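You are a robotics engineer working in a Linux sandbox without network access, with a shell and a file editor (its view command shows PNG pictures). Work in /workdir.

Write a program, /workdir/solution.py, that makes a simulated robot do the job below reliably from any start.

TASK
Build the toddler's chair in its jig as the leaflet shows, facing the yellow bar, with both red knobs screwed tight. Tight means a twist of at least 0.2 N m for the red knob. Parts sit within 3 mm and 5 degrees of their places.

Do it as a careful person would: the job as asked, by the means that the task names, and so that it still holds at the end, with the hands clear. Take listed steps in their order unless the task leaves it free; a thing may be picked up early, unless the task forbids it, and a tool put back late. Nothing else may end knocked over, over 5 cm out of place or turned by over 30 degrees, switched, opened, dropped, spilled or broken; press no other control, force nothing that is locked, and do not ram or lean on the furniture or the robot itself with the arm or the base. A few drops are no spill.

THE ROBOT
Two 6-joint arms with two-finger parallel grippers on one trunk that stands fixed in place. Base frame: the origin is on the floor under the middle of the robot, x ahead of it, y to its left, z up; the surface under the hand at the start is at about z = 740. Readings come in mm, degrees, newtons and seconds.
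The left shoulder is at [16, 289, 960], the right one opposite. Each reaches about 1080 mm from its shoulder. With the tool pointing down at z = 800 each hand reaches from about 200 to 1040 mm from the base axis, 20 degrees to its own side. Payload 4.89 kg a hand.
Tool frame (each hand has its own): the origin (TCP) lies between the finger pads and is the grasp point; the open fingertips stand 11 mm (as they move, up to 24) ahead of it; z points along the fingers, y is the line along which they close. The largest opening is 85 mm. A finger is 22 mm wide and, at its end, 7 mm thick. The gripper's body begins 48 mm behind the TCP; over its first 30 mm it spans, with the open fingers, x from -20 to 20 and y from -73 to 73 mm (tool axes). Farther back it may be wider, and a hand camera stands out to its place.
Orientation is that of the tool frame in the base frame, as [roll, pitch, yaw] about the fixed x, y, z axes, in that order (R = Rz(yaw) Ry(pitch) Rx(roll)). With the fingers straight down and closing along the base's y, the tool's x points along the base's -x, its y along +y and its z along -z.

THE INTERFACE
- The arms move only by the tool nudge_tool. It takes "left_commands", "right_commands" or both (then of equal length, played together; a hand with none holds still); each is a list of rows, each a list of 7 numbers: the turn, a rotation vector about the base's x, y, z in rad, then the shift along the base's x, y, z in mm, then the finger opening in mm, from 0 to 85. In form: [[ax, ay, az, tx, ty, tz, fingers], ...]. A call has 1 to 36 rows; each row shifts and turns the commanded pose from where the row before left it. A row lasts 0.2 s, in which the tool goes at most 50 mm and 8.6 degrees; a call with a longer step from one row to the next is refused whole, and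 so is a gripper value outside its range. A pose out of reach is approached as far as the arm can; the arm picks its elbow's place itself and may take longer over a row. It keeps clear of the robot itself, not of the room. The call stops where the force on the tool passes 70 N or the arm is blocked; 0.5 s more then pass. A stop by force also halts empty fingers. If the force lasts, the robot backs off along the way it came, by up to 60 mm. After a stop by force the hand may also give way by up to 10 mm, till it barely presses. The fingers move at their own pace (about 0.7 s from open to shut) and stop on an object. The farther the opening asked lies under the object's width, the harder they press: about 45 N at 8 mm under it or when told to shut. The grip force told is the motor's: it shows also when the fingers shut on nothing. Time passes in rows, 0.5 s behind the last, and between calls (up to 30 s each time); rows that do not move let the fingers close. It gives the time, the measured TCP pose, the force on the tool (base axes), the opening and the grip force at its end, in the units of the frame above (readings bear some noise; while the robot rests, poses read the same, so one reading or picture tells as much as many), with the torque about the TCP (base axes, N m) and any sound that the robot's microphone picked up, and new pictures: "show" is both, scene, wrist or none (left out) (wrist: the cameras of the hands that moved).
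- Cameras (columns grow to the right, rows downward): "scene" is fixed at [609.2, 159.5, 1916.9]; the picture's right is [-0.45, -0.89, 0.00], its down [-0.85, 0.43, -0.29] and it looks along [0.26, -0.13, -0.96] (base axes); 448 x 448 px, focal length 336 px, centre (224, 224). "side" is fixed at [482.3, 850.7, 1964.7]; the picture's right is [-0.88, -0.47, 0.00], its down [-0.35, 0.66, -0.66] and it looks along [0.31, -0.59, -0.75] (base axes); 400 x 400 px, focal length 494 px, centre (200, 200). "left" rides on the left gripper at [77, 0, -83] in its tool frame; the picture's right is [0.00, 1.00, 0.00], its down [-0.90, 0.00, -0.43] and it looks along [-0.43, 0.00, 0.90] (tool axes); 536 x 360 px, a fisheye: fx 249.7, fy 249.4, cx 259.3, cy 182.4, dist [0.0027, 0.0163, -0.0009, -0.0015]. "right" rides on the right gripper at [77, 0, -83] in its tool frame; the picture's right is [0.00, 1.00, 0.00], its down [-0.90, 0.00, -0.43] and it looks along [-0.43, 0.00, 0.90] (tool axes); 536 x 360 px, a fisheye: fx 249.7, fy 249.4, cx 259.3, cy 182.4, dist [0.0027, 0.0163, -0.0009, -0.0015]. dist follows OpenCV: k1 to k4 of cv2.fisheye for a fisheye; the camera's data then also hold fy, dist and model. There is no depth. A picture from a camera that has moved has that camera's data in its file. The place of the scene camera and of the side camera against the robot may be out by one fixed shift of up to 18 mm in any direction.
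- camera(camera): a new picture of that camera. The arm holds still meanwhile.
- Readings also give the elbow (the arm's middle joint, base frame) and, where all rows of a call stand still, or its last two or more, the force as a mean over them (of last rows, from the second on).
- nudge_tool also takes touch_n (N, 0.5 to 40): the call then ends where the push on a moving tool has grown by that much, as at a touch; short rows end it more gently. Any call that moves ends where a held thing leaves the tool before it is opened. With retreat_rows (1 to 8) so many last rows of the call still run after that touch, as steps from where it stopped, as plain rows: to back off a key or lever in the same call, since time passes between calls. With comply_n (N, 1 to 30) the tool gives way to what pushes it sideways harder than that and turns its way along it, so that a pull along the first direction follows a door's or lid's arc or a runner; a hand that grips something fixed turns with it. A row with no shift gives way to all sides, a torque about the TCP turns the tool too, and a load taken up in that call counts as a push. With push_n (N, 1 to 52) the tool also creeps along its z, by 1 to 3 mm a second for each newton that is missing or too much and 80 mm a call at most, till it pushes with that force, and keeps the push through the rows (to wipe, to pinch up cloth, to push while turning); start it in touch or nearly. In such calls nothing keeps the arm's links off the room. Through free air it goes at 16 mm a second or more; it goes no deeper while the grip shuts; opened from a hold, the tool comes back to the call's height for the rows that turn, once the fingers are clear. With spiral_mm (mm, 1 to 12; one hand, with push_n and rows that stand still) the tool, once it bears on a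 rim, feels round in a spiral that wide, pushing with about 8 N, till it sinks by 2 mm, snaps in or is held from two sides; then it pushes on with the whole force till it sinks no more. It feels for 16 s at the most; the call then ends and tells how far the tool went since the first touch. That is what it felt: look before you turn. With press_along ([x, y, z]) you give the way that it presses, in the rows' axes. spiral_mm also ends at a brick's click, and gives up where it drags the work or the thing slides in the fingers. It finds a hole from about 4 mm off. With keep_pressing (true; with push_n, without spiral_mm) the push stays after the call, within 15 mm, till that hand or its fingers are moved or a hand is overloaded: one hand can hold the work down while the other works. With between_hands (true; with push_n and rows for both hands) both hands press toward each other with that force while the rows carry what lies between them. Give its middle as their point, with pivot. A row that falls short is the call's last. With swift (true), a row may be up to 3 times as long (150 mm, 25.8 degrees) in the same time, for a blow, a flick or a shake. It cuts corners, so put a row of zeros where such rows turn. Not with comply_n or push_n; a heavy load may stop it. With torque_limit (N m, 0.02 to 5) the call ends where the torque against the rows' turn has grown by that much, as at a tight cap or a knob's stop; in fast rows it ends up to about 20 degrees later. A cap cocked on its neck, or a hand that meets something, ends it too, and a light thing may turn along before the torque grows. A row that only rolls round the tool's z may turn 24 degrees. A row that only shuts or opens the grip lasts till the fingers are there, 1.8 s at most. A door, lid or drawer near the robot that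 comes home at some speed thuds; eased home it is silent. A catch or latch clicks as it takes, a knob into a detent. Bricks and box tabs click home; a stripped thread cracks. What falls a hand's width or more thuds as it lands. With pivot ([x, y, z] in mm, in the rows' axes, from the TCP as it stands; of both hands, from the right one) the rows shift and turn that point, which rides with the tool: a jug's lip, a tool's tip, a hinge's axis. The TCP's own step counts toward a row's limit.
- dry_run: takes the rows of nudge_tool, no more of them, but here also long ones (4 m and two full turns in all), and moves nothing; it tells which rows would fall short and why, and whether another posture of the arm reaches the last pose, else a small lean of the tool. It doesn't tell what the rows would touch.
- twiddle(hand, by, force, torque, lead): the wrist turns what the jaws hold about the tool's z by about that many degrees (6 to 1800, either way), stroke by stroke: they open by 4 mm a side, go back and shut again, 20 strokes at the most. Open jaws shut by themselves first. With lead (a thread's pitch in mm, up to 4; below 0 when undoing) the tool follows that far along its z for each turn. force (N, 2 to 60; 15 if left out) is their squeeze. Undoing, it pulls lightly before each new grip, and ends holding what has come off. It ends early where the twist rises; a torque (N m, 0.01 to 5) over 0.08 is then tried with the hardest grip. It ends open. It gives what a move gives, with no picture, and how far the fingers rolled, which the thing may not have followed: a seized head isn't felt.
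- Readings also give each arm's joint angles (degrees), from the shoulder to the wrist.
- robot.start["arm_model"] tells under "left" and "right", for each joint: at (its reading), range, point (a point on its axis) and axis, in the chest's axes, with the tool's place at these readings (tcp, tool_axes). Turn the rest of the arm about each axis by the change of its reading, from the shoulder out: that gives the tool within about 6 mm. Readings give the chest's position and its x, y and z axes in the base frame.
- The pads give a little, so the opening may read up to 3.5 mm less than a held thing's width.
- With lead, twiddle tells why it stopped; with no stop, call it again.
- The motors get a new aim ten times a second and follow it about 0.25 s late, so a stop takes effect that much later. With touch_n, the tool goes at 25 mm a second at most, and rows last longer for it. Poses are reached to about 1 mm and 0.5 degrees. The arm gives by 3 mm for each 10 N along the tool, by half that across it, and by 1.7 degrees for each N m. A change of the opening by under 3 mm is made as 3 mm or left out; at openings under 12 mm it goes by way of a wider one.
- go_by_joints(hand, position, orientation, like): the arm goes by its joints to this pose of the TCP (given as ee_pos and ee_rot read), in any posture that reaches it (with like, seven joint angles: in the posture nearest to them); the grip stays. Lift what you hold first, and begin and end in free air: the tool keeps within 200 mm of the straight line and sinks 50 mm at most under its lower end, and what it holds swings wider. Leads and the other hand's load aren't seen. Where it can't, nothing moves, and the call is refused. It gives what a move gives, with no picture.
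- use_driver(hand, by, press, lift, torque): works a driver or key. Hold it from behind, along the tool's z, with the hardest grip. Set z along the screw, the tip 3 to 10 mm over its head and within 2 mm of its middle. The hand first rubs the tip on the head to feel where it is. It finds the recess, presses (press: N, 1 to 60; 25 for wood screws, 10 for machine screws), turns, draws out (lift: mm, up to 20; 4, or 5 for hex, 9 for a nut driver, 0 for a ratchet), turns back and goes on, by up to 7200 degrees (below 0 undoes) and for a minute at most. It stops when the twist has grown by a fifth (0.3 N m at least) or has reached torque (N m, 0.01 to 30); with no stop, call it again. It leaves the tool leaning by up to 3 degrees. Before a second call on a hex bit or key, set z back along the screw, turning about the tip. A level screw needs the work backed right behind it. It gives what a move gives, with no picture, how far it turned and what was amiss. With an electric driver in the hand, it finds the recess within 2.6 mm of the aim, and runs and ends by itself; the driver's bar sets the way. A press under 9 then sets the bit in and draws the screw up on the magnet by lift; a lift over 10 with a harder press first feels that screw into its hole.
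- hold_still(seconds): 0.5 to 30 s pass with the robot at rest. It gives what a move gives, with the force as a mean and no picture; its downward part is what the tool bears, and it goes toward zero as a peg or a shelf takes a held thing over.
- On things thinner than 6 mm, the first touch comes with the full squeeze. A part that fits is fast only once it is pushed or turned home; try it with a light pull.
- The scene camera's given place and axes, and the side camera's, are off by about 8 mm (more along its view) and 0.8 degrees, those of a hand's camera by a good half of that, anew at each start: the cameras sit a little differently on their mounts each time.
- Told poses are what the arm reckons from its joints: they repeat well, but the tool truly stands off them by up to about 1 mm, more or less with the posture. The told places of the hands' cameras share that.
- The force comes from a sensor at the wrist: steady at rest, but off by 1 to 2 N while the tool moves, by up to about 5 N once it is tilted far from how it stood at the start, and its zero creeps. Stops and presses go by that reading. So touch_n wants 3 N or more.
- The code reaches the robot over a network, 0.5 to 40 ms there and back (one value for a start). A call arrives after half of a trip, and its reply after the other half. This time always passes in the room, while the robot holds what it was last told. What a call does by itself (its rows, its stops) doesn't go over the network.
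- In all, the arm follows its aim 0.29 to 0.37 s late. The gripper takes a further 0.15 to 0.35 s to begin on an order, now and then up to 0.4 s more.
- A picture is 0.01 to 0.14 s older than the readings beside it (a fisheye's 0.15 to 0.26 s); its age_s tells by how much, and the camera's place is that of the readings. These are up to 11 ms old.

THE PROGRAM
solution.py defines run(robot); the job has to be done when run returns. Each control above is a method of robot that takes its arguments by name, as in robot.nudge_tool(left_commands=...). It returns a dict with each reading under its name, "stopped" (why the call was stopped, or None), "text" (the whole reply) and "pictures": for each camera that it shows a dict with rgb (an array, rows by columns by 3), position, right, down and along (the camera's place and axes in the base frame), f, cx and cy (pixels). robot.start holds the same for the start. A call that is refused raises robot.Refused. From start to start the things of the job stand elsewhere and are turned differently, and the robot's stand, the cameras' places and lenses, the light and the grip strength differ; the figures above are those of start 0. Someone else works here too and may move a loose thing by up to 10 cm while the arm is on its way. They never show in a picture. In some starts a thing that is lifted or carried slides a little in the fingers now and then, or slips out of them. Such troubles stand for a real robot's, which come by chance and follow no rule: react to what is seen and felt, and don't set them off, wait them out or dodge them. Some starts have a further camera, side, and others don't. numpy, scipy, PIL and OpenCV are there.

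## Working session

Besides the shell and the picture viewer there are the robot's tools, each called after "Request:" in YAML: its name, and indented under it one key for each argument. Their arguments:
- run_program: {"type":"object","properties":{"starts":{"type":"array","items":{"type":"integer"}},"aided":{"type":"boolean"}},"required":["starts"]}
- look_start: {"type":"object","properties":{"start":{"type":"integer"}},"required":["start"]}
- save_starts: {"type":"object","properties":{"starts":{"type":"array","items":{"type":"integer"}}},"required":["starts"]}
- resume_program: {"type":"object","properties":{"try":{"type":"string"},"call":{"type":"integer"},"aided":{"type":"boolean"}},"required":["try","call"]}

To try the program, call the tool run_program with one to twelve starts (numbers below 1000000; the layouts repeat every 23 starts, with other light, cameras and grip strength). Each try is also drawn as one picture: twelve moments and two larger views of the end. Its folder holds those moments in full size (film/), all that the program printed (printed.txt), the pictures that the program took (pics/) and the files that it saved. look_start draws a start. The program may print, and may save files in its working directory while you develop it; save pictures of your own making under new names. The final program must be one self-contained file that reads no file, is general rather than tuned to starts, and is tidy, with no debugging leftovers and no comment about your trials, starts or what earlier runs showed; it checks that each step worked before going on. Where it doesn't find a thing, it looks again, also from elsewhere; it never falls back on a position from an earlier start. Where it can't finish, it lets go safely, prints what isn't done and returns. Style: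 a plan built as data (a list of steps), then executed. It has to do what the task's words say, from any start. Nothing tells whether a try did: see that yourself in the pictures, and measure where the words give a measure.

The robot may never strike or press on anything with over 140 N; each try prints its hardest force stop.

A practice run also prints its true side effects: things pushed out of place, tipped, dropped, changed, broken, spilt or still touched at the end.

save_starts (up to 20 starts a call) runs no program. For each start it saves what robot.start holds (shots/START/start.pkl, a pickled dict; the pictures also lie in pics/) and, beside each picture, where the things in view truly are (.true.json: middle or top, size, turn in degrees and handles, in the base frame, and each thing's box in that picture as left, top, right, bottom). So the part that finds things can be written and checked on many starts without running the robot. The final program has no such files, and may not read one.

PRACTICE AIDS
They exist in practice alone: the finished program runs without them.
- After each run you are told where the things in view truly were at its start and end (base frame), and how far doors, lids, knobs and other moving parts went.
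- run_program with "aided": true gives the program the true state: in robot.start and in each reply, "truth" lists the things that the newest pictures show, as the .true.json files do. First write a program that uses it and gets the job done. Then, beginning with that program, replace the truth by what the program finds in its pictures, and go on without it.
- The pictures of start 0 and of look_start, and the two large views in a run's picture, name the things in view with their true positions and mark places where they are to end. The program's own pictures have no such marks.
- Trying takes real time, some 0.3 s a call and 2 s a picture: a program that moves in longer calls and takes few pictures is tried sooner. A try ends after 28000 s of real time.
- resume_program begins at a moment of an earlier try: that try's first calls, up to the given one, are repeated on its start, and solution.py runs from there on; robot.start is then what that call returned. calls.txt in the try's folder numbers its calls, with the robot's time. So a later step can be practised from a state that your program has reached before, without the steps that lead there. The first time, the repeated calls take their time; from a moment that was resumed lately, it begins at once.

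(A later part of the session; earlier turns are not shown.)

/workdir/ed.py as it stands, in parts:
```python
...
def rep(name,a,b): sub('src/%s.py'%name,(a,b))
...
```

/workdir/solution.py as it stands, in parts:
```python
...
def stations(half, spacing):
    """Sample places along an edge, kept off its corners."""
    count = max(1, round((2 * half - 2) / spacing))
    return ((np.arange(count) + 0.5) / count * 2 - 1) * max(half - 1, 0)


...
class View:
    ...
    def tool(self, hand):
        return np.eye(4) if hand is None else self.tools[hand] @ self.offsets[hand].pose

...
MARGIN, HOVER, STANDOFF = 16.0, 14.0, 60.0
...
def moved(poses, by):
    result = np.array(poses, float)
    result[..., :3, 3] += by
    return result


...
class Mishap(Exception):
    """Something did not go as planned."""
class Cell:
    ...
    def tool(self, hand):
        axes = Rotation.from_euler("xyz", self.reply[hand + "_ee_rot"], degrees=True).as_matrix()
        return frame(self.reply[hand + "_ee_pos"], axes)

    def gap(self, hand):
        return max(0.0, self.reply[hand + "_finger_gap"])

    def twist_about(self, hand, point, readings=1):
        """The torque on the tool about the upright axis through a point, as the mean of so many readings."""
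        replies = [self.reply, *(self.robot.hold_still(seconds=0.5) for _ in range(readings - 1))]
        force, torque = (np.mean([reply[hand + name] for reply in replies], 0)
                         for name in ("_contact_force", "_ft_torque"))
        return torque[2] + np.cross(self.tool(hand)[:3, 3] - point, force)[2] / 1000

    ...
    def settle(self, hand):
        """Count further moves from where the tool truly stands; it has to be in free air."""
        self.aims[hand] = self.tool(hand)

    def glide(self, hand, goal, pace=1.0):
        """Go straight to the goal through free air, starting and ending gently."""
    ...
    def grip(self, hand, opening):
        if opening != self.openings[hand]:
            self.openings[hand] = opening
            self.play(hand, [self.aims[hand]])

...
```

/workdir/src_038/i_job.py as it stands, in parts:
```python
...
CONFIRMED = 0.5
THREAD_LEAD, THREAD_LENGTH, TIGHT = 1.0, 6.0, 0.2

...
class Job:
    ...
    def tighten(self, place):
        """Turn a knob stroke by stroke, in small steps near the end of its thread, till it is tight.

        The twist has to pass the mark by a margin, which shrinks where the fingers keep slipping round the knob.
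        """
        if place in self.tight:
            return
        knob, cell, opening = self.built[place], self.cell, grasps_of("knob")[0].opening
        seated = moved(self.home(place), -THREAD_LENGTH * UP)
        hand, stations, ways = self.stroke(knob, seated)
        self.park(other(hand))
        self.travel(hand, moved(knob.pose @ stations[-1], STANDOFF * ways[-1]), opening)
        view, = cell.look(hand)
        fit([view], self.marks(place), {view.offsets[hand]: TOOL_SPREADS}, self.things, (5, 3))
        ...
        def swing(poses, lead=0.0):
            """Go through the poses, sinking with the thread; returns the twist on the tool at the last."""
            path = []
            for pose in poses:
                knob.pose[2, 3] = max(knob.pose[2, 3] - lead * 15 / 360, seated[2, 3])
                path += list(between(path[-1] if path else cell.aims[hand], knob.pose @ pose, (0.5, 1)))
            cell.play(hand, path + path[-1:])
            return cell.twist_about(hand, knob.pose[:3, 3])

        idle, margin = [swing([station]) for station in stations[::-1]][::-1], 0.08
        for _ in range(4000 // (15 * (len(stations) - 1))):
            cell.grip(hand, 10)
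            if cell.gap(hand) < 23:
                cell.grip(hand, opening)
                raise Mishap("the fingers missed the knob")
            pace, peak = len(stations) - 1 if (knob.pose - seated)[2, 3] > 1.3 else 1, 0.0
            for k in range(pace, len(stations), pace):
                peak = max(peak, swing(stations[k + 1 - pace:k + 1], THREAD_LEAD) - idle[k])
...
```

```bash
cd /workdir && sed -n 330,616p src/i_job.py
```

```text
    def regrip(self, seat, hold):
        """Stand the hanging seat on its lower edge, and take it at another hold."""
        cell, hand = self.cell, seat.hand
        cell.feel(hand, moved(cell.aims[hand], -40 * UP), 8, step=1.5)
        cell.grip(hand, 26)
        cell.glide(hand, cell.tool(hand) @ seat.pose @ hold, 0.2)
        cell.grip(hand, 0)
        seat.pose = inverse(hold)

    def release(self, part):
        """Open the fingers and draw them back."""
        hand, tool, grasps = part.hand, self.cell.tool(part.hand), self.transfer.grasps
        room, rested = Room(hand, without(self.things, part)), Thing(part.kind, tool @ part.pose)
        (ease,), (way,) = room.access(tool[None], grasps, rested)
        self.cell.grip(hand, grasps.opening)
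        part.hand, part.pose = None, rested.pose
        self.cell.glide(hand, moved(self.cell.aims[hand], STANDOFF * (way if np.isfinite(ease) else -tool[:3, 2])), 0.5)

    def set_down(self, part, spot, height=0):
        """Lower a part onto a spot, or to that height over it where the fingers would touch first, and let go."""
        hand, target = part.hand, moved(spot @ inverse(part.pose), height * UP)
        self.travel(hand, moved(target, 2 * HOVER * UP))
        self.cell.feel(hand, moved(target, -6 * UP), 3.5, step=1.5)
        self.release(part)
        part.pose = spot
        self.sight(hand, part, 100)

    def lower(self, part):
        """Lower a part onto whatever is under it, and let go."""
        tool = self.cell.tool(part.hand)
        self.cell.feel(part.hand, moved(tool, (TABLE_Z - tool[2, 3]) * UP), 4, step=2)
        self.release(part)

    def put_back(self, seat):
        """Undo a scoop on the seat's stand."""
        cell, hand, scoops, index = self.cell, seat.hand, grasps_of("seat")[0], (self.transfer.row, 0)
        rim, tips = standing_up(scoops.poses[index])
        rest = next((rest for rest, ways in stand_rests(self.things) if (hand, index[0]) in ways), None)
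        if rest is None:
            return self.lower(seat)
        self.travel(hand, moved(rest @ tips[-1] @ inverse(seat.pose), 10 * UP))
        self.regrip(seat, rim)
        cell.follow(hand, rest @ tips[::-1] @ rim)
        cell.glide(hand, rest @ scoops.shuts[index], 0.4)
        cell.grip(hand, scoops.opening)
        seat.hand, seat.pose = None, rest
        cell.glide(hand, rest @ scoops.entries[index], 0.2)
        cell.glide(hand, cell.aims[hand] @ shift(z=-STANDOFF), 0.5)

    def put_away(self, part):
        """Get a held part out of the hand: the seat onto its stand, any other onto the table."""
        if part.kind == "seat":
            return self.put_back(part)
        room, turns = Room(part.hand, without(self.things, part)), spins(part.kind)
        tips = tips_for(Thing(part.kind, self.cell.tool(part.hand) @ part.pose))
        for height, tip in itertools.product((0, 7, 14, 21, 35), tips):
            for spot in itertools.islice(staging_spots(part.kind, tip, self.things), 30):
                raised = Thing(part.kind, moved(spot, height * UP))
                ease = room.access(raised.pose @ turns @ inverse(part.pose), self.transfer.grasps, raised, 2 * HOVER)[0]
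                if np.isfinite(ease).any():
                    return self.set_down(part, spot @ turns[ease.argmax()], height)
        self.lower(part)

    def draw_out(self, part):
        """Lift a held part gently out of whatever it may stick in; False if it holds fast."""
        lifts = np.array([moved(self.cell.tool(part.hand), height * UP) for height in range(0, 131, 10)])
        gaps = self.room(part.hand).clearances(lifts, self.cell.gap(part.hand), part)
        best = (np.minimum(gaps, 8) - np.arange(len(lifts)) / 9).argmax()
        return best == 0 or self.cell.feel(part.hand, lifts[best], 15, step=2) < 5

    def clear_hands(self, on_the_spot=False):
        self.cell.wait()
        for hand in sorted(HANDS, key=lambda hand: self.load(hand) is not None):
            part = self.load(hand)
            if part and self.cell.gap(hand) < 4:
                self.things.remove(part)
            elif part and on_the_spot:
                self.lower(part)
            elif part:
                (self.put_away if self.draw_out(part) else self.release)(part)
            elif self.cell.openings[hand] < self.cell.gap(hand) - 3:
                self.cell.grip(hand, min(85.0, self.cell.gap(hand) + 12))
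            self.park(hand)

    def blame(self):
        """Make the last grasp less likely to be chosen again."""
        if self.transfer:
            self.transfer.grasps.costs[self.transfer.row] += 0.4

    def stage(self, part, place, later):
        """Move a part to where it can go on to its place among the later things; False if there is no way to."""
        transfer = staging(part, self.things, later, self.goal(place), place.rise)
        if transfer:
            self.take(transfer)
            self.set_down(part, transfer.goal)
        return transfer is not None

    def drag(self, part):
        """Press on a part that the fingers cannot get round and draw it out; False if there is no way to."""
        place = self.next_place(part.kind)
        plan = dragging(part, self.things, self.goal(place), place.rise)
        if plan is None:
            return False
        (hand, press, by), cell, before = plan, self.cell, part.pose
        self.park(other(hand))
        self.travel(hand, moved(press, 40 * UP), 0)
        self.sight(hand, part, 8)
        press = part.pose @ inverse(before) @ press
        cell.glide(hand, moved(press, 10 * UP), 0.5)
        cell.feel(hand, moved(press, -8 * UP), 4)
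        touch = cell.aims[hand]
        cell.play(hand, [touch] * 6 + list(line(touch, moved(touch, by), 4)), push_n=12, press_along=[0, 0, -1])
        cell.settle(hand)
        cell.glide(hand, moved(cell.aims[hand], 40 * UP), 0.5)
        part.pose = moved(part.pose, by)
        self.sight(hand, part, 30)
        return True

    def fetch(self, part):
        """Put a part down in the open if it can be taken at all, else drag it; False if neither works."""
        transfer = easiest(part, self.things)
        if transfer is None:
            return self.drag(part)
        self.take(transfer)
        self.put_away(part)
        return True

    def clear_round(self, part):
        """Move a thing that keeps the fingers from a part; False if there is none that can be moved."""
        for blocker in blockers(part, self.things, self.loose(*without(KIT, "seat"))):
            place = self.next_place(blocker.kind)
            if self.stage(blocker, place, self.later(place)):
                return True
        return False

    def clear_jig(self):
        """Take off what lies loose on the jig or on the chair, unless its turn has come."""
        due = [place.kind for place in without(PLACES, *self.built)][:1]
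        for part in sorted(self.strays(), key=lambda part: -pivot_of(part)[2, 3]):
            if part.kind not in due and not self.fetch(part):
                raise Mishap(f"a {part.kind} cannot be got off the jig")

    def lay_out(self):
        """Bring those bars nearer that could not be taken to their places when their turn comes."""
        for part in self.loose(*BARS):
            place = self.next_place(part.kind)
            for _ in range(2):
                later = self.later(place)
                if (Transfers(part, later).to_place(self.goal(place), place.rise) or self.stage(part, place, later)
                        or easiest(part, later) or not self.fetch(part)):
                    break

    def transfer_to(self, place):
        """A transfer of some part to the place, after moving it, or what is in its way, if need be."""
        goal = self.goal(place)
        parts = [part for part in self.strays() if part.kind == place.kind] or self.loose(place.kind)
        for _ in range(5):
            options = [Transfers(part, self.things) for part in parts]
            transfer = best_of(option.to_place(goal, place.rise) for option in options)
            if transfer is None and any(self.stage(part, place, self.things) for part in parts):
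                continue
            transfer = transfer or best_of(option.by_both_hands(goal, place.rise) for option in options)
            if transfer:
                return transfer
            if not any(remedy(part) for remedy in (self.fetch, self.clear_round) for part in parts):
                break
        raise Mishap(f"no {place.kind} can be had")

    # Fitting parts

    def marks(self, place):
        """The jig and the built parts that are next to a place."""
        body, home = SHAPES[place.kind].body, self.home(place)[None]
        return [thing for thing in [first(self.things, "jig"), *self.built.values()]
                if Solids([(thing, thing.pose)]).clearances(body, home, 45)[0] < 45]

    def watch(self, part, place):
        """Bring the other hand's camera to a new place where it tells the most about the hovering part."""
        hand, watcher, marks = part.hand, other(part.hand), self.marks(place)
        room = self.room(watcher, moved(self.cell.tool(hand), -place.rise * UP))
        poses = self.lookouts(self.home(place)[:3, 3] + place.entry * UP, room)
        poses = poses[travel_costs(poses, self.cell.tool(watcher)[None])[:, 0] > 150]
        offsets = {h: Offset() for h in HANDS}
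        free = {part: HOLD_SPREADS[part.kind], **{offset: 2 * TOOL_SPREADS for offset in offsets.values()}}

        def edges_from(camera_hand, pose):
            tools = {hand: self.cell.tool(hand), watcher: pose}
            view = self.cell.last_views[camera_hand].imagined(tools, offsets, self.cell.arms(tools))
            return edges_of([view], marks + [part], self.things)

        own, poses = edges_from(hand, self.cell.tool(watcher)), poses[::1 + len(poses) // 70]
        for k in np.argsort([doubt(own + edges_from(watcher, pose), part, free) for pose in poses])[:12]:
            if room.route(self.cell.tool(watcher), poses[k], 85, persist=False):
                return self.travel(watcher, poses[k], 85)
        raise Mishap("there is no place to watch from")

    def gauge(self, part, marks):
        """Find how a held part sits in the fingers; returns its pose against the marks."""
        views, before = self.cell.look(*HANDS), part.pose
        free = {offset: TOOL_SPREADS for offset in views[0].offsets.values()}
        free.update({camera: 0.5 * TOOL_SPREADS for camera in self.cell.cameras.values()})
        fit(views, marks, free, self.things, (5, 3))
        spread = HOLD_SPREADS[part.kind]
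        if relocate(views, part, self.things, spread, SLIDES[~SLIDES[:, spread == 0].any(1)]) < 0.35:
            part.pose = before
            raise Mishap(f"the {part.kind} is not seen in the fingers")
        fit(views, marks + [part], {**free, part: spread}, self.things, (3, 2))
        return views[0].pose_of(part)

    def align(self, part, place, goal, height):
        """Bring the part straight over its goal, to that height; returns the pose of the tool that puts it there."""
        is_hovering = height >= place.rise
        for _ in range(4 if is_hovering else 2):
            pose = self.gauge(part, self.marks(place))
            if SYMMETRY[part.kind] > 4:
                goal = goal @ turn("z", heading(inverse(goal) @ pose))
            target, above = goal @ inverse(pose) @ self.cell.tool(part.hand), (pose - goal)[2, 3]
            distance, angle = misplacement(part.kind, pose, moved(goal, above * UP))
            if distance > 40:
                raise Mishap(f"the {part.kind} sits far off in the fingers")
            self.cell.glide(part.hand, moved(target, height * UP), 0.4)
            if distance < 2 and angle < 1.5 and abs(above - height) < 5:
                return target
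        if is_hovering:
            raise Mishap(f"the {part.kind} does not stay over its place")
        return target

    def height_over(self, hand, target):
        return (self.cell.tool(hand) - target)[2, 3]

    def insert(self, part, place, target):
        """Lower the part, stirring it where it has to find its way; True if it is so far in that it can be let go."""
        hand, entry = part.hand, place.rise - HOVER
        bottom = moved(target, (0 if place.early[2, 3] else -1.5) * UP)
        if self.height_over(hand, target) > entry + 7:
            self.cell.glide(hand, moved(target, (entry + 5) * UP))
        for force in (5, 7, 10):
            self.cell.feel(hand, bottom, force, 2.0 if entry > 50 else 1.0)
            height = self.height_over(hand, target)
            if height < 3:
                break
            stir = SPIRAL * (*place.stir, 0) @ self.home(place)[:3, :3].T
            self.cell.play(hand, [moved(target, (height - 1.5) * UP + aside) for aside in stir])
            if force > 5 and self.height_over(hand, target) > height - 0.8:
                break
        pose, goal = self.gauge(part, self.marks(place)), self.goal(place)
        height = (pose - goal)[2, 3]
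        return height < place.slack and max(misplacement(part.kind, moved(pose, -height * UP), goal)) < 4.5

    def put_in(self, part, place, goal):
        """Get the hovering part into its place: where it sticks, first set it straight there, then begin anew."""
        for _ in range(2):
            self.watch(part, place)
            target = self.align(part, place, goal, place.rise)
            for _ in range(2):
                if self.insert(part, place, target):
                    return
                target = self.align(part, place, goal, self.height_over(part.hand, target) + 2)
            self.cell.glide(part.hand, moved(target, place.rise * UP), 0.3)
        raise Mishap(f"the {part.kind} does not go in")

    @staticmethod
    def is_at(pose, goal, kind):
        distance, angle = misplacement(kind, pose, goal)
        return abs(pose[2, 3] - goal[2, 3]) < 3 and distance < 5 and angle < 2.5 + 2 * (kind in ("knob", "post"))

    def build(self, place):
        if place in self.built:
            return
        transfer = self.transfer_to(place)
        hand, part, goal = transfer.hand, transfer.part, transfer.goal
        self.take(transfer)
        self.travel(hand, moved(goal @ inverse(part.pose), place.rise * UP))
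        self.put_in(part, place, goal)
        self.release(part)
        home = part.pose = goal @ inverse(place.early)
        views, marks = self.cell.look(*HANDS), self.marks(place)
        free = {offset: TOOL_SPREADS for offset in views[0].offsets.values()}
        fit(views, marks, free, self.things, (4, 2.5))
        share, _ = support(fit(views, marks + [part], {**free, part: spreads(0.7, 0.7, 4, 1, 1, 1)}, self.things), part)
        if share < CONFIRMED or not self.is_at(part.pose, home, part.kind):
            raise Mishap(f"the {part.kind} is not home")
        part.pose, self.built[place] = home, part

    # Screwing
```

```bash
cd /workdir && diff -rq src src_038; cat > /tmp/e1.py <<'E'
from ed import rep
s=open('/workdir/src/i_job.py').read()
a=s[s.index('        idle, margin = [swing([station])'):]
b='''        def turn_on(limit):
            """A stroke that ends where the twist passes the limit; returns its peak, and the twist held at its end."""
            cell.grip(hand, 10)
            if cell.gap(hand) < 23:
                cell.grip(hand, opening)
                raise Mishap("the fingers missed the knob")
            is_near, peak = (knob.pose - seated)[2, 3] <= 1.3, 0.0
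            pace, readings = (1, 5) if is_near else (len(stations) - 1, 1)
            for k in range(pace, len(stations), pace):
                peak = max(peak, swing(stations[k + 1 - pace:k + 1], THREAD_LEAD) - idle[k])
                if peak > limit:
                    break
            held = cell.twist_about(hand, knob.pose[:3, 3], readings)
            cell.grip(hand, opening)
            cell.settle(hand)
            idle[k] = cell.twist_about(hand, knob.pose[:3, 3], readings)
            held -= idle[k]
            swing(stations[k - 1::-1])
            return peak, held if is_near else 0.0

        idle, margin = [swing([station]) for station in stations[::-1]][::-1], 0.08
        for _ in range(4000 // (15 * (len(stations) - 1))):
            highest, lasting = turn_on(TIGHT + margin)
            if lasting > TIGHT + margin:
                break
            if highest > TIGHT:
                margin = max(margin - 0.01, 0.02)
        else:
            raise Mishap("the knob does not get tight")
        for _ in range(3):
            turn_on(FIRM)
        self.tight.add(place)
        cell.glide(hand, moved(cell.tool(hand), STANDOFF * ways[0]), 0.5)
'''
rep('i_job',a,b)
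rep('i_job','THREAD_LEAD, THREAD_LENGTH, TIGHT = 1.0, 6.0, 0.2','THREAD_LEAD, THREAD_LENGTH, TIGHT, FIRM = 1.0, 6.0, 0.2, 0.35')
rep('i_job','''        The twist has to pass the mark by a margin, which shrinks where the fingers keep slipping round the knob.
''','''        The twist has to pass the mark by a margin, which shrinks where the fingers keep slipping round the knob.
        Some firm strokes follow, as far as the grip allows.
''')
E
PYTHONPATH=/workdir python /tmp/e1.py && python build.py && python lint.py 120; grep -n "FIRM\b" solution.py; python build.py hooks.py && python -c "import ast;ast.parse(open('solution.py').read())"
```

```text
unused local gone without
unused local zs skin
unused local eye edge_samples
unused local spacing edge_samples
unused local holes __init__
unused local chosen edges_of
unused local things edges_of
unused local thing support
unused local spots table_colour
unused local floor knob_rests
unused local column genexpr
unused local deep bar_grasps
unused local middle fallen_peg_grasps
unused local other_opening __init__
unused local loads __init__
unused local styles choices
unused local rest staging_spots
unused local yaws staging_spots
unused local solids staging_spots
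unused local costs dragging
unused local name genexpr
unused local tools arms
unused local kinds loose
unused local over_jig strays
unused local later is_exposed
unused local hand find_fixtures
unused local levels search
unused local core close_views
unused local screen close_views
unused local body marks
unused local home marks
unused local free watch
unused local own watch
1602:THREAD_LEAD, THREAD_LENGTH, TIGHT, FIRM = 1.0, 6.0, 0.2, 0.35
2267:            turn_on(FIRM)
```

Request:
run_program:
  starts: [404,405,406,407,408,409,410,411,412,413,414,415]
  aided: true

```text
start 404: the program ran to its end; ended at 2196 s after 1090 calls; force stops 0; side effects: none; picture: runs/041_start404/film.png
truly, at the start (base frame, mm): turned chair leg middle [844.0, -118.0, 823.0], turned -90.0 degrees; turned chair leg middle [844.0, -184.0, 823.0], turned -90.0 degrees; turned chair leg middle [844.0, -250.0, 823.0], turned -90.0 degrees; turned chair leg middle [844.0, -316.0, 823.0], turned -90.0 degrees; bored side stretcher middle [628.0, -139.0, 748.0], turned -67.0 degrees; bored side stretcher middle [696.0, -306.0, 748.0], turned -160.0 degrees; notched cross stretcher middle [1006.0, 451.0, 748.0], turned -109.0 degrees; bored chair seat middle [790.0, 340.0, 770.0], turned -90.0 degrees; square back post middle [916.0, -118.0, 852.0], turned -90.0 degrees; square back post middle [916.0, -184.0, 852.0], turned -90.0 degrees; round back spindle middle [916.0, -255.0, 837.0], turned -90.0 degrees; round back spindle middle [916.0, -317.0, 837.0], turned -90.0 degrees; round back spindle middle [916.0, -379.0, 837.0], turned -90.0 degrees; thick top rail middle [1010.0, 38.0, 757.0], turned -113.0 degrees; red knob middle [853.0, -369.0, 774.0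], turned -107.0 degrees; red knob middle [784.0, -382.0, 774.0], turned -90.0 degrees
truly, at the end (base frame, mm): turned chair leg middle [870.0, 135.0, 821.0], turned -80.0 degrees; turned chair leg middle [870.0, -35.0, 821.0], turned -93.0 degrees; turned chair leg middle [730.0, -35.0, 821.0], turned -79.0 degrees; turned chair leg middle [730.0, 135.0, 821.0], turned -96.0 degrees; bored side stretcher middle [800.0, 135.0, 804.0], turned 0.0 degrees; bored side stretcher middle [800.0, -35.0, 804.0], turned 180.0 degrees; notched cross stretcher middle [800.0, 50.0, 804.0], turned -90.0 degrees; bored chair seat middle [810.0, 50.0, 888.0], turned -90.0 degrees; square back post middle [901.0, 146.0, 986.0], turned -92.0 degrees; square back post middle [901.0, -46.0, 987.0], turned -92.0 degrees; round back spindle middle [901.0, 2.0, 971.0], turned -75.0 degrees; round back spindle middle [901.0, 50.0, 971.0], turned -75.0 degrees; round back spindle middle [901.0, 98.0, 971.0], turned -86.0 degrees; thick top rail middle [901.0, 50.0, 1063.0], turned -90.0 degrees; red knob middle [901.0, 146.0, 1092.0], turned -132.0 degrees; red knob middle [901.0, -46.0, 1092.0], turned -130.0 degrees
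fit a rail: the part slipped out of the fingers
fit a rail: the part slipped out of the fingers
The chair is built.

start 405: the program ran to its end; ended at 1983 s after 943 calls; force stops 0; side effects: none; picture: runs/041_start405/film.png
truly, at the start (base frame, mm): turned chair leg middle [844.0, -218.0, 823.0], turned -90.0 degrees; turned chair leg middle [844.0, -284.0, 823.0], turned -90.0 degrees; turned chair leg middle [844.0, -350.0, 823.0], turned -90.0 degrees; turned chair leg middle [844.0, -416.0, 823.0], turned -90.0 degrees; bored side stretcher middle [705.0, -453.0, 748.0], turned -155.0 degrees; bored side stretcher middle [1021.0, -192.0, 748.0], turned 92.0 degrees; notched cross stretcher middle [1039.0, -21.0, 748.0], turned -158.0 degrees; bored chair seat middle [790.0, 240.0, 770.0], turned -90.0 degrees; square back post middle [916.0, -218.0, 852.0], turned -90.0 degrees; square back post middle [916.0, -284.0, 852.0], turned -90.0 degrees; round back spindle middle [916.0, -355.0, 837.0], turned -90.0 degrees; round back spindle middle [916.0, -417.0, 837.0], turned -90.0 degrees; round back spindle middle [916.0, -479.0, 837.0], turned -90.0 degrees; thick top rail middle [975.0, 259.0, 757.0], turned -88.0 degrees; red knob middle [874.0, -483.0, 774.0], turned -91.0 degrees; red knob middle [827.0, -479.0, 774.0], turned -77.0 degrees
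truly, at the end (base frame, mm): turned chair leg middle [730.0, -135.0, 821.0], turned -96.0 degrees; turned chair leg middle [730.0, 35.0, 821.0], turned -101.0 degrees; turned chair leg middle [870.0, -135.0, 821.0], turned -107.0 degrees; turned chair leg middle [870.0, 35.0, 821.0], turned -92.0 degrees; bored side stretcher middle [800.0, 35.0, 804.0], turned 180.0 degrees; bored side stretcher middle [800.0, -135.0, 804.0], turned 0.0 degrees; notched cross stretcher middle [800.0, -50.0, 804.0], turned -90.0 degrees; bored chair seat middle [810.0, -50.0, 888.0], turned -90.0 degrees; square back post middle [901.0, -146.0, 986.0], turned -92.0 degrees; square back post middle [901.0, 46.0, 986.0], turned -92.0 degrees; round back spindle middle [901.0, -98.0, 971.0], turned -75.0 degrees; round back spindle middle [901.0, -50.0, 971.0], turned -75.0 degrees; round back spindle middle [901.0, -2.0, 971.0], turned -90.0 degrees; thick top rail middle [901.0, -50.0, 1063.0], turned -90.0 degrees; red knob middle [901.0, -146.0, 1092.0], turned -134.0 degrees; red knob middle [901.0, 46.0, 1092.0], turned -127.0 degrees
The chair is built.

start 406: the program ran to its end; ended at 2575 s after 1407 calls; force stops 0; side effects: none; picture: runs/041_start406/film.png
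truly, at the start (base frame, mm): turned chair leg middle [844.0, -168.0, 823.0], turned -90.0 degrees; turned chair leg middle [844.0, -234.0, 823.0], turned -90.0 degrees; turned chair leg middle [844.0, -300.0, 823.0], turned -90.0 degrees; turned chair leg middle [844.0, -366.0, 823.0], turned -90.0 degrees; bored side stretcher middle [690.0, -416.0, 748.0], turned -76.0 degrees; bored side stretcher middle [629.0, -192.0, 748.0], turned -93.0 degrees; notched cross stretcher middle [958.0, 321.0, 748.0], turned -43.0 degrees; bored chair seat middle [790.0, 290.0, 770.0], turned -90.0 degrees; square back post middle [916.0, -168.0, 852.0], turned -90.0 degrees; square back post middle [916.0, -234.0, 852.0], turned -90.0 degrees; round back spindle middle [916.0, -305.0, 837.0], turned -90.0 degrees; round back spindle middle [916.0, -367.0, 837.0], turned -90.0 degrees; round back spindle middle [916.0, -429.0, 837.0], turned -90.0 degrees; thick top rail middle [1058.0, -73.0, 757.0], turned -109.0 degrees; red knob middle [853.0, -413.0, 774.0], turned -113.0 degrees; red knob middle [797.0, -420.0, 774.0], turned -90.0 degrees
truly, at the end (base frame, mm): turned chair leg middle [870.0, 85.0, 821.0], turned -86.0 degrees; turned chair leg middle [730.0, -85.0, 821.0], turned -93.0 degrees; turned chair leg middle [730.0, 85.0, 821.0], turned -85.0 degrees; turned chair leg middle [870.0, -85.0, 821.0], turned -94.0 degrees; bored side stretcher middle [800.0, -85.0, 804.0], turned 0.0 degrees; bored side stretcher middle [800.0, 85.0, 804.0], turned 180.0 degrees; notched cross stretcher middle [800.0, 0.0, 804.0], turned -90.0 degrees; bored chair seat middle [810.0, 0.0, 888.0], turned -90.0 degrees; square back post middle [901.0, -96.0, 987.0],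 turned -92.0 degrees; square back post middle [901.0, 96.0, 986.0], turned -92.0 degrees; round back spindle middle [901.0, -48.0, 971.0], turned -74.0 degrees; round back spindle middle [901.0, 0.0, 971.0], turned -74.0 degrees; round back spindle middle [901.0, 48.0, 971.0], turned -90.0 degrees; thick top rail middle [901.0, 0.0, 1063.0], turned -90.0 degrees; red knob middle [901.0, 96.0, 1092.0], turned -146.0 degrees; red knob middle [901.0, -96.0, 1092.0], turned -119.0 degrees
fit a seat: the seat is not where it was
tighten a knob: the knob does not get tight
The chair is built.

start 407: the program ran to its end; ended at 1960 s after 985 calls; force stops 0; side effects: none; picture: runs/041_start407/film.png
truly, at the start (base frame, mm): turned chair leg middle [844.0, -118.0, 823.0], turned -90.0 degrees; turned chair leg middle [844.0, -184.0, 823.0], turned -90.0 degrees; turned chair leg middle [844.0, -250.0, 823.0], turned -90.0 degrees; turned chair leg middle [844.0, -316.0, 823.0], turned -90.0 degrees; bored side stretcher middle [624.0, -163.0, 748.0], turned -82.0 degrees; bored side stretcher middle [683.0, -411.0, 748.0], turned 81.0 degrees; notched cross stretcher middle [1037.0, 410.0, 748.0], turned -91.0 degrees; bored chair seat middle [790.0, 340.0, 770.0], turned -90.0 degrees; square back post middle [916.0, -118.0, 852.0], turned -90.0 degrees; square back post middle [916.0, -184.0, 852.0], turned -90.0 degrees; round back spindle middle [916.0, -255.0, 837.0], turned -90.0 degrees; round back spindle middle [916.0, -317.0, 837.0], turned -90.0 degrees; round back spindle middle [916.0, -379.0, 837.0], turned -90.0 degrees; thick top rail middle [1054.0, 63.0, 757.0], turned 39.0 degrees; red knob middle [873.0, -361.0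, 774.0], turned -97.0 degrees; red knob middle [808.0, -382.0, 774.0], turned -87.0 degrees
truly, at the end (base frame, mm): turned chair leg middle [870.0, 135.0, 821.0], turned -79.0 degrees; turned chair leg middle [870.0, -35.0, 821.0], turned -84.0 degrees; turned chair leg middle [730.0, -35.0, 821.0], turned -96.0 degrees; turned chair leg middle [730.0, 135.0, 821.0], turned -93.0 degrees; bored side stretcher middle [800.0, 135.0, 804.0], turned 180.0 degrees; bored side stretcher middle [800.0, -35.0, 804.0], turned 0.0 degrees; notched cross stretcher middle [800.0, 50.0, 804.0], turned -90.0 degrees; bored chair seat middle [810.0, 50.0, 888.0], turned -90.0 degrees; square back post middle [901.0, 146.0, 986.0], turned -92.0 degrees; square back post middle [901.0, -46.0, 986.0], turned -92.0 degrees; round back spindle middle [901.0, 2.0, 971.0], turned -76.0 degrees; round back spindle middle [901.0, 50.0, 971.0], turned -75.0 degrees; round back spindle middle [901.0, 98.0, 971.0], turned -90.0 degrees; thick top rail middle [901.0, 50.0, 1063.0], turned -90.0 degrees; red knob middle [901.0, 146.0, 1092.0], turned -115.0 degrees; red knob middle [901.0, -46.0, 1092.0], turned -115.0 degrees
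The chair is built.

start 408: the program ran to its end; ended at 1832 s after 953 calls; force stops 0; side effects: none; picture: runs/041_start408/film.png
truly, at the start (base frame, mm): turned chair leg middle [844.0, -68.0, 823.0], turned -90.0 degrees; turned chair leg middle [844.0, -134.0, 823.0], turned -90.0 degrees; turned chair leg middle [844.0, -200.0, 823.0], turned -90.0 degrees; turned chair leg middle [844.0, -266.0, 823.0], turned -90.0 degrees; bored side stretcher middle [782.0, -427.0, 748.0], turned -170.0 degrees; bored side stretcher middle [738.0, -149.0, 748.0], turned -90.0 degrees; notched cross stretcher middle [954.0, 358.0, 748.0], turned 89.0 degrees; bored chair seat middle [790.0, 390.0, 770.0], turned -90.0 degrees; square back post middle [916.0, -68.0, 852.0], turned -90.0 degrees; square back post middle [916.0, -134.0, 852.0], turned -90.0 degrees; round back spindle middle [916.0, -205.0, 837.0], turned -90.0 degrees; round back spindle middle [916.0, -267.0, 837.0], turned -90.0 degrees; round back spindle middle [916.0, -329.0, 837.0], turned -90.0 degrees; thick top rail middle [1048.0, 95.0, 757.0], turned 161.0 degrees; red knob middle [875.0, -315.0, 774.0], turned -90.0 degrees; red knob middle [829.0, -334.0, 774.0], turned -103.0 degrees
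truly, at the end (base frame, mm): turned chair leg middle [870.0, 185.0, 821.0], turned -93.0 degrees; turned chair leg middle [870.0, 15.0, 821.0], turned -93.0 degrees; turned chair leg middle [730.0, 185.0, 821.0], turned -101.0 degrees; turned chair leg middle [730.0, 15.0, 821.0], turned -102.0 degrees; bored side stretcher middle [800.0, 15.0, 804.0], turned -180.0 degrees; bored side stretcher middle [800.0, 185.0, 804.0], turned 0.0 degrees; notched cross stretcher middle [800.0, 100.0, 804.0], turned 90.0 degrees; bored chair seat middle [810.0, 100.0, 888.0], turned -90.0 degrees; square back post middle [901.0, 196.0, 986.0], turned -92.0 degrees; square back post middle [901.0, 4.0, 986.0], turned -92.0 degrees; round back spindle middle [901.0, 52.0, 971.0], turned -76.0 degrees; round back spindle middle [901.0, 100.0, 971.0], turned -69.0 degrees; round back spindle middle [901.0, 148.0, 971.0], turned -90.0 degrees; thick top rail middle [901.0, 100.0, 1063.0], turned 90.0 degrees; red knob middle [901.0, 4.0, 1092.0], turned -131.0 degrees; red knob middle [901.0, 196.0, 1092.0], turned -126.0 degrees
The chair is built.

start 409: the program ran to its end; ended at 1997 s after 967 calls; force stops 0; side effects: none; picture: runs/041_start409/film.png
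truly, at the start (base frame, mm): turned chair leg middle [844.0, -118.0, 823.0], turned -90.0 degrees; turned chair leg middle [844.0, -184.0, 823.0], turned -90.0 degrees; turned chair leg middle [844.0, -250.0, 823.0], turned -90.0 degrees; turned chair leg middle [844.0, -316.0, 823.0], turned -90.0 degrees; bored side stretcher middle [663.0, -171.0, 748.0], turned 94.0 degrees; bored side stretcher middle [718.0, -461.0, 748.0], turned -12.0 degrees; notched cross stretcher middle [961.0, 336.0, 748.0], turned -77.0 degrees; bored chair seat middle [790.0, 340.0, 770.0], turned -90.0 degrees; square back post middle [916.0, -118.0, 852.0], turned -90.0 degrees; square back post middle [916.0, -184.0, 852.0], turned -90.0 degrees; round back spindle middle [916.0, -255.0, 837.0], turned -90.0 degrees; round back spindle middle [916.0, -317.0, 837.0], turned -90.0 degrees; round back spindle middle [916.0, -379.0, 837.0], turned -90.0 degrees; thick top rail middle [983.0, 46.0, 757.0], turned 75.0 degrees; red knob middle [877.0, -385.0, 774.0], turned -92.0 degrees; red knob middle [803.0, -370.0, 774.0], turned -86.0 degrees
truly, at the end (base frame, mm): turned chair leg middle [870.0, 135.0, 821.0], turned -90.0 degrees; turned chair leg middle [870.0, -35.0, 821.0], turned -92.0 degrees; turned chair leg middle [730.0, -35.0, 821.0], turned -94.0 degrees; turned chair leg middle [730.0, 135.0, 821.0], turned -79.0 degrees; bored side stretcher middle [800.0, 135.0, 804.0], turned 0.0 degrees; bored side stretcher middle [800.0, -35.0, 804.0], turned 0.0 degrees; notched cross stretcher middle [800.0, 50.0, 804.0], turned -90.0 degrees; bored chair seat middle [810.0, 50.0, 888.0], turned -90.0 degrees; square back post middle [901.0, 146.0, 987.0], turned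 -92.0 degrees; square back post middle [901.0, -46.0, 987.0], turned -92.0 degrees; round back spindle middle [901.0, 2.0, 971.0], turned -75.0 degrees; round back spindle middle [901.0, 50.0, 971.0], turned -75.0 degrees; round back spindle middle [901.0, 98.0, 971.0], turned -98.0 degrees; thick top rail middle [901.0, 50.0, 1063.0], turned 90.0 degrees; red knob middle [901.0, -46.0, 1092.0], turned -107.0 degrees; red knob middle [900.0, 146.0, 1092.0], turned -107.0 degrees
fit a side: the fingers missed the side
The chair is built.

start 410: the program ran to its end; ended at 2201 s after 1220 calls; force stops 0; side effects: none; picture: runs/041_start410/film.png
truly, at the start (base frame, mm): turned chair leg middle [844.0, -18.0, 823.0], turned -90.0 degrees; turned chair leg middle [844.0, -84.0, 823.0], turned -90.0 degrees; turned chair leg middle [844.0, -150.0, 823.0], turned -90.0 degrees; turned chair leg middle [844.0, -216.0, 823.0], turned -90.0 degrees; bored side stretcher middle [776.0, -378.0, 748.0], turned -2.0 degrees; bored side stretcher middle [667.0, -92.0, 748.0], turned -66.0 degrees; notched cross stretcher middle [952.0, 447.0, 748.0], turned 84.0 degrees; bored chair seat middle [790.0, 440.0, 770.0], turned -90.0 degrees; square back post middle [916.0, -18.0, 852.0], turned -90.0 degrees; square back post middle [916.0, -84.0, 852.0], turned -90.0 degrees; round back spindle middle [916.0, -155.0, 837.0], turned -90.0 degrees; round back spindle middle [916.0, -217.0, 837.0], turned -90.0 degrees; round back spindle middle [916.0, -279.0, 837.0], turned -90.0 degrees; thick top rail middle [1073.0, 147.0, 757.0], turned -69.0 degrees; red knob middle [866.0, -278.0, 774.0], turned -83.0 degrees; red knob middle [800.0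, -282.0, 774.0], turned -101.0 degrees
truly, at the end (base frame, mm): turned chair leg middle [870.0, 235.0, 821.0], turned -93.0 degrees; turned chair leg middle [870.0, 65.0, 821.0], turned -95.0 degrees; turned chair leg middle [730.0, 235.0, 821.0], turned -89.0 degrees; turned chair leg middle [730.0, 65.0, 821.0], turned -95.0 degrees; bored side stretcher middle [800.0, 65.0, 804.0], turned 0.0 degrees; bored side stretcher middle [800.0, 235.0, 804.0], turned 0.0 degrees; notched cross stretcher middle [800.0, 150.0, 804.0], turned 90.0 degrees; bored chair seat middle [810.0, 150.0, 888.0], turned -90.0 degrees; square back post middle [901.0, 54.0, 986.0], turned -92.0 degrees; square back post middle [901.0, 246.0, 986.0], turned -92.0 degrees; round back spindle middle [901.0, 101.0, 971.0], turned -75.0 degrees; round back spindle middle [901.0, 150.0, 971.0], turned -75.0 degrees; round back spindle middle [901.0, 198.0, 971.0], turned -90.0 degrees; thick top rail middle [901.0, 150.0, 1063.0], turned -90.0 degrees; red knob middle [901.0, 54.0, 1092.0], turned -112.0 degrees; red knob middle [901.0, 246.0, 1092.0], turned -136.0 degrees
The chair is built.

start 411: the program ran to its end; ended at 2084 s after 1031 calls; force stops 0; side effects: none; picture: runs/041_start411/film.png
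truly, at the start (base frame, mm): turned chair leg middle [844.0, -118.0, 823.0], turned -90.0 degrees; turned chair leg middle [844.0, -184.0, 823.0], turned -90.0 degrees; turned chair leg middle [844.0, -250.0, 823.0], turned -90.0 degrees; turned chair leg middle [844.0, -316.0, 823.0], turned -90.0 degrees; bored side stretcher middle [674.0, -219.0, 748.0], turned -65.0 degrees; bored side stretcher middle [648.0, 78.0, 748.0], turned 67.0 degrees; notched cross stretcher middle [1039.0, 349.0, 748.0], turned -90.0 degrees; bored chair seat middle [790.0, 340.0, 770.0], turned -90.0 degrees; square back post middle [916.0, -118.0, 852.0], turned -90.0 degrees; square back post middle [916.0, -184.0, 852.0], turned -90.0 degrees; round back spindle middle [916.0, -255.0, 837.0], turned -90.0 degrees; round back spindle middle [916.0, -317.0, 837.0], turned -90.0 degrees; round back spindle middle [916.0, -379.0, 837.0], turned -90.0 degrees; thick top rail middle [963.0, 353.0, 757.0], turned -97.0 degrees; red knob middle [869.0, -386.0, 774.0], turned -81.0 degrees; red knob middle [805.0, -390.0, 774.0], turned -64.0 degrees
truly, at the end (base frame, mm): turned chair leg middle [870.0, 135.0, 821.0], turned -90.0 degrees; turned chair leg middle [870.0, -35.0, 821.0], turned -90.0 degrees; turned chair leg middle [730.0, -35.0, 821.0], turned -97.0 degrees; turned chair leg middle [730.0, 135.0, 821.0], turned -90.0 degrees; bored side stretcher middle [800.0, 135.0, 804.0], turned 0.0 degrees; bored side stretcher middle [800.0, -35.0, 804.0], turned 0.0 degrees; notched cross stretcher middle [800.0, 50.0, 804.0], turned -90.0 degrees; bored chair seat middle [810.0, 50.0, 888.0], turned -90.0 degrees; square back post middle [901.0, 146.0, 986.0], turned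 -92.0 degrees; square back post middle [901.0, -46.0, 986.0], turned -92.0 degrees; round back spindle middle [901.0, 2.0, 971.0], turned -75.0 degrees; round back spindle middle [901.0, 50.0, 971.0], turned -75.0 degrees; round back spindle middle [901.0, 98.0, 971.0], turned -90.0 degrees; thick top rail middle [901.0, 50.0, 1063.0], turned -90.0 degrees; red knob middle [901.0, -46.0, 1092.0], turned -110.0 degrees; red knob middle [901.0, 146.0, 1092.0], turned -90.0 degrees
The chair is built.

start 412: the program ran to its end; ended at 1889 s after 961 calls; force stops 0; side effects: none; picture: runs/041_start412/film.png
truly, at the start (base frame, mm): turned chair leg middle [844.0, -118.0, 823.0], turned -90.0 degrees; turned chair leg middle [844.0, -184.0, 823.0], turned -90.0 degrees; turned chair leg middle [844.0, -250.0, 823.0], turned -90.0 degrees; turned chair leg middle [844.0, -316.0, 823.0], turned -90.0 degrees; bored side stretcher middle [703.0, -173.0, 748.0], turned -24.0 degrees; bored side stretcher middle [674.0, -356.0, 748.0], turned 59.0 degrees; notched cross stretcher middle [1035.0, 350.0, 748.0], turned -90.0 degrees; bored chair seat middle [790.0, 340.0, 770.0], turned -90.0 degrees; square back post middle [916.0, -118.0, 852.0], turned -90.0 degrees; square back post middle [916.0, -184.0, 852.0], turned -90.0 degrees; round back spindle middle [916.0, -255.0, 837.0], turned -90.0 degrees; round back spindle middle [916.0, -317.0, 837.0], turned -90.0 degrees; round back spindle middle [916.0, -379.0, 837.0], turned -90.0 degrees; thick top rail middle [994.0, 307.0, 757.0], turned -89.0 degrees; red knob middle [829.0, -385.0, 774.0], turned -101.0 degrees; red knob middle [784.0, -382.0, 774.0], turned -90.0 degrees
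truly, at the end (base frame, mm): turned chair leg middle [870.0, 135.0, 821.0], turned -84.0 degrees; turned chair leg middle [870.0, -35.0, 821.0], turned -96.0 degrees; turned chair leg middle [730.0, -35.0, 821.0], turned -98.0 degrees; turned chair leg middle [730.0, 135.0, 821.0], turned -87.0 degrees; bored side stretcher middle [800.0, 135.0, 804.0], turned 0.0 degrees; bored side stretcher middle [800.0, -35.0, 804.0], turned 0.0 degrees; notched cross stretcher middle [800.0, 50.0, 804.0], turned -90.0 degrees; bored chair seat middle [810.0, 50.0, 888.0], turned -90.0 degrees; square back post middle [901.0, 146.0, 986.0], turned -92.0 degrees; square back post middle [901.0, -46.0, 986.0], turned -92.0 degrees; round back spindle middle [901.0, 2.0, 971.0], turned -75.0 degrees; round back spindle middle [901.0, 50.0, 971.0], turned -83.0 degrees; round back spindle middle [901.0, 98.0, 971.0], turned -98.0 degrees; thick top rail middle [901.0, 50.0, 1063.0], turned -90.0 degrees; red knob middle [901.0, -46.0, 1092.0], turned -146.0 degrees; red knob middle [901.0, 146.0, 1092.0], turned -118.0 degrees
lay out the bars: the rail is not where it was
The chair is built.

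start 413: the program ran to its end; ended at 2168 s after 1076 calls; force stops 0; side effects: none; picture: runs/041_start413/film.png
truly, at the start (base frame, mm): turned chair leg middle [844.0, -18.0, 823.0], turned -90.0 degrees; turned chair leg middle [844.0, -84.0, 823.0], turned -90.0 degrees; turned chair leg middle [844.0, -150.0, 823.0], turned -90.0 degrees; turned chair leg middle [844.0, -216.0, 823.0], turned -90.0 degrees; bored side stretcher middle [727.0, -149.0, 748.0], turned 133.0 degrees; bored side stretcher middle [1020.0, 123.0, 748.0], turned -176.0 degrees; notched cross stretcher middle [804.0, 321.0, 748.0], turned 169.0 degrees; bored chair seat middle [790.0, 440.0, 770.0], turned -90.0 degrees; square back post middle [916.0, -18.0, 852.0], turned -90.0 degrees; square back post middle [916.0, -84.0, 852.0], turned -90.0 degrees; round back spindle middle [916.0, -155.0, 837.0], turned -90.0 degrees; round back spindle middle [916.0, -217.0, 837.0], turned -90.0 degrees; round back spindle middle [916.0, -279.0, 837.0], turned -90.0 degrees; thick top rail middle [978.0, 453.0, 757.0], turned -73.0 degrees; red knob middle [876.0, -272.0, 774.0], turned -89.0 degrees; red knob middle [818.0, -285.0, 774.0], turned -86.0 degrees
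truly, at the end (base frame, mm): turned chair leg middle [870.0, 235.0, 821.0], turned -86.0 degrees; turned chair leg middle [870.0, 65.0, 821.0], turned -91.0 degrees; turned chair leg middle [730.0, 235.0, 821.0], turned -88.0 degrees; turned chair leg middle [730.0, 65.0, 821.0], turned -96.0 degrees; bored side stretcher middle [800.0, 65.0, 804.0], turned -180.0 degrees; bored side stretcher middle [800.0, 235.0, 804.0], turned 180.0 degrees; notched cross stretcher middle [800.0, 150.0, 804.0], turned 90.0 degrees; bored chair seat middle [810.0, 150.0, 888.0], turned -90.0 degrees; square back post middle [901.0, 54.0, 986.0], turned -92.0 degrees; square back post middle [901.0, 246.0, 986.0], turned -92.0 degrees; round back spindle middle [901.0, 102.0, 971.0], turned -76.0 degrees; round back spindle middle [901.0, 150.0, 971.0], turned -77.0 degrees; round back spindle middle [901.0, 198.0, 971.0], turned -91.0 degrees; thick top rail middle [901.0, 150.0, 1063.0], turned -90.0 degrees; red knob middle [901.0, 54.0, 1092.0], turned -108.0 degrees; red knob middle [901.0, 246.0, 1092.0], turned -111.0 degrees
fit a side: the fingers missed the side
The chair is built.

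start 414: the program ran to its end; ended at 1936 s after 989 calls; force stops 0; side effects: none; picture: runs/041_start414/film.png
truly, at the start (base frame, mm): turned chair leg middle [844.0, -168.0, 823.0], turned -90.0 degrees; turned chair leg middle [844.0, -234.0, 823.0], turned -90.0 degrees; turned chair leg middle [844.0, -300.0, 823.0], turned -90.0 degrees; turned chair leg middle [844.0, -366.0, 823.0], turned -90.0 degrees; bored side stretcher middle [659.0, -227.0, 748.0], turned -60.0 degrees; bored side stretcher middle [662.0, -388.0, 748.0], turned -20.0 degrees; notched cross stretcher middle [1027.0, 189.0, 748.0], turned -75.0 degrees; bored chair seat middle [790.0, 290.0, 770.0], turned -90.0 degrees; square back post middle [916.0, -168.0, 852.0], turned -90.0 degrees; square back post middle [916.0, -234.0, 852.0], turned -90.0 degrees; round back spindle middle [916.0, -305.0, 837.0], turned -90.0 degrees; round back spindle middle [916.0, -367.0, 837.0], turned -90.0 degrees; round back spindle middle [916.0, -429.0, 837.0], turned -90.0 degrees; thick top rail middle [944.0, 200.0, 757.0], turned -83.0 degrees; red knob middle [828.0, -443.0, 774.0], turned -89.0 degrees; red knob middle [784.0, -432.0, 774.0], turned -90.0 degrees
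truly, at the end (base frame, mm): turned chair leg middle [870.0, 85.0, 821.0], turned -80.0 degrees; turned chair leg middle [730.0, -85.0, 821.0], turned -90.0 degrees; turned chair leg middle [730.0, 85.0, 821.0], turned -98.0 degrees; turned chair leg middle [870.0, -85.0, 821.0], turned -91.0 degrees; bored side stretcher middle [800.0, 85.0, 804.0], turned 0.0 degrees; bored side stretcher middle [800.0, -85.0, 804.0], turned 0.0 degrees; notched cross stretcher middle [800.0, 0.0, 804.0], turned -90.0 degrees; bored chair seat middle [810.0, 0.0, 888.0], turned -90.0 degrees; square back post middle [901.0, -96.0, 986.0], turned -92.0 degrees; square back post middle [901.0, 96.0, 986.0], turned -92.0 degrees; round back spindle middle [901.0, -48.0, 971.0], turned -75.0 degrees; round back spindle middle [901.0, 0.0, 971.0], turned -74.0 degrees; round back spindle middle [901.0, 48.0, 971.0], turned -90.0 degrees; thick top rail middle [901.0, 0.0, 1063.0], turned -90.0 degrees; red knob middle [901.0, -96.0, 1092.0], turned -117.0 degrees; red knob middle [902.0, 96.0, 1092.0], turned -132.0 degrees
The chair is built.

start 415: the program ran to its end; ended at 2241 s after 1160 calls; force stops 0; side effects: none; picture: runs/041_start415/film.png
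truly, at the start (base frame, mm): turned chair leg middle [844.0, -168.0, 823.0], turned -90.0 degrees; turned chair leg middle [844.0, -234.0, 823.0], turned -90.0 degrees; turned chair leg middle [844.0, -300.0, 823.0], turned -90.0 degrees; turned chair leg middle [844.0, -366.0, 823.0], turned -90.0 degrees; bored side stretcher middle [676.0, -239.0, 748.0], turned -94.0 degrees; bored side stretcher middle [774.0, -240.0, 748.0], turned -84.0 degrees; notched cross stretcher middle [1032.0, 314.0, 748.0], turned -91.0 degrees; bored chair seat middle [790.0, 290.0, 770.0], turned -90.0 degrees; square back post middle [916.0, -168.0, 852.0], turned -90.0 degrees; square back post middle [916.0, -234.0, 852.0], turned -90.0 degrees; round back spindle middle [916.0, -305.0, 837.0], turned -90.0 degrees; round back spindle middle [916.0, -367.0, 837.0], turned -90.0 degrees; round back spindle middle [916.0, -429.0, 837.0], turned -90.0 degrees; thick top rail middle [961.0, 232.0, 757.0], turned -102.0 degrees; red knob middle [868.0, -431.0, 774.0], turned -68.0 degrees; red knob middle [820.0, -418.0, 774.0], turned -90.0 degrees
truly, at the end (base frame, mm): turned chair leg middle [870.0, 85.0, 821.0], turned -102.0 degrees; turned chair leg middle [730.0, -85.0, 821.0], turned -95.0 degrees; turned chair leg middle [730.0, 85.0, 821.0], turned -80.0 degrees; turned chair leg middle [870.0, -85.0, 821.0], turned -95.0 degrees; bored side stretcher middle [800.0, 85.0, 804.0], turned 0.0 degrees; bored side stretcher middle [800.0, -85.0, 804.0], turned 0.0 degrees; notched cross stretcher middle [800.0, 0.0, 804.0], turned -90.0 degrees; bored chair seat middle [810.0, 0.0, 888.0], turned -90.0 degrees; square back post middle [901.0, -96.0, 986.0], turned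 -92.0 degrees; square back post middle [901.0, 96.0, 986.0], turned -92.0 degrees; round back spindle middle [901.0, -48.0, 971.0], turned -75.0 degrees; round back spindle middle [901.0, 0.0, 971.0], turned -76.0 degrees; round back spindle middle [901.0, 48.0, 971.0], turned -90.0 degrees; thick top rail middle [901.0, 0.0, 1063.0], turned -90.0 degrees; red knob middle [901.0, -96.0, 1092.0], turned -94.0 degrees; red knob middle [901.0, 96.0, 1092.0], turned -121.0 degrees
The chair is built.
```

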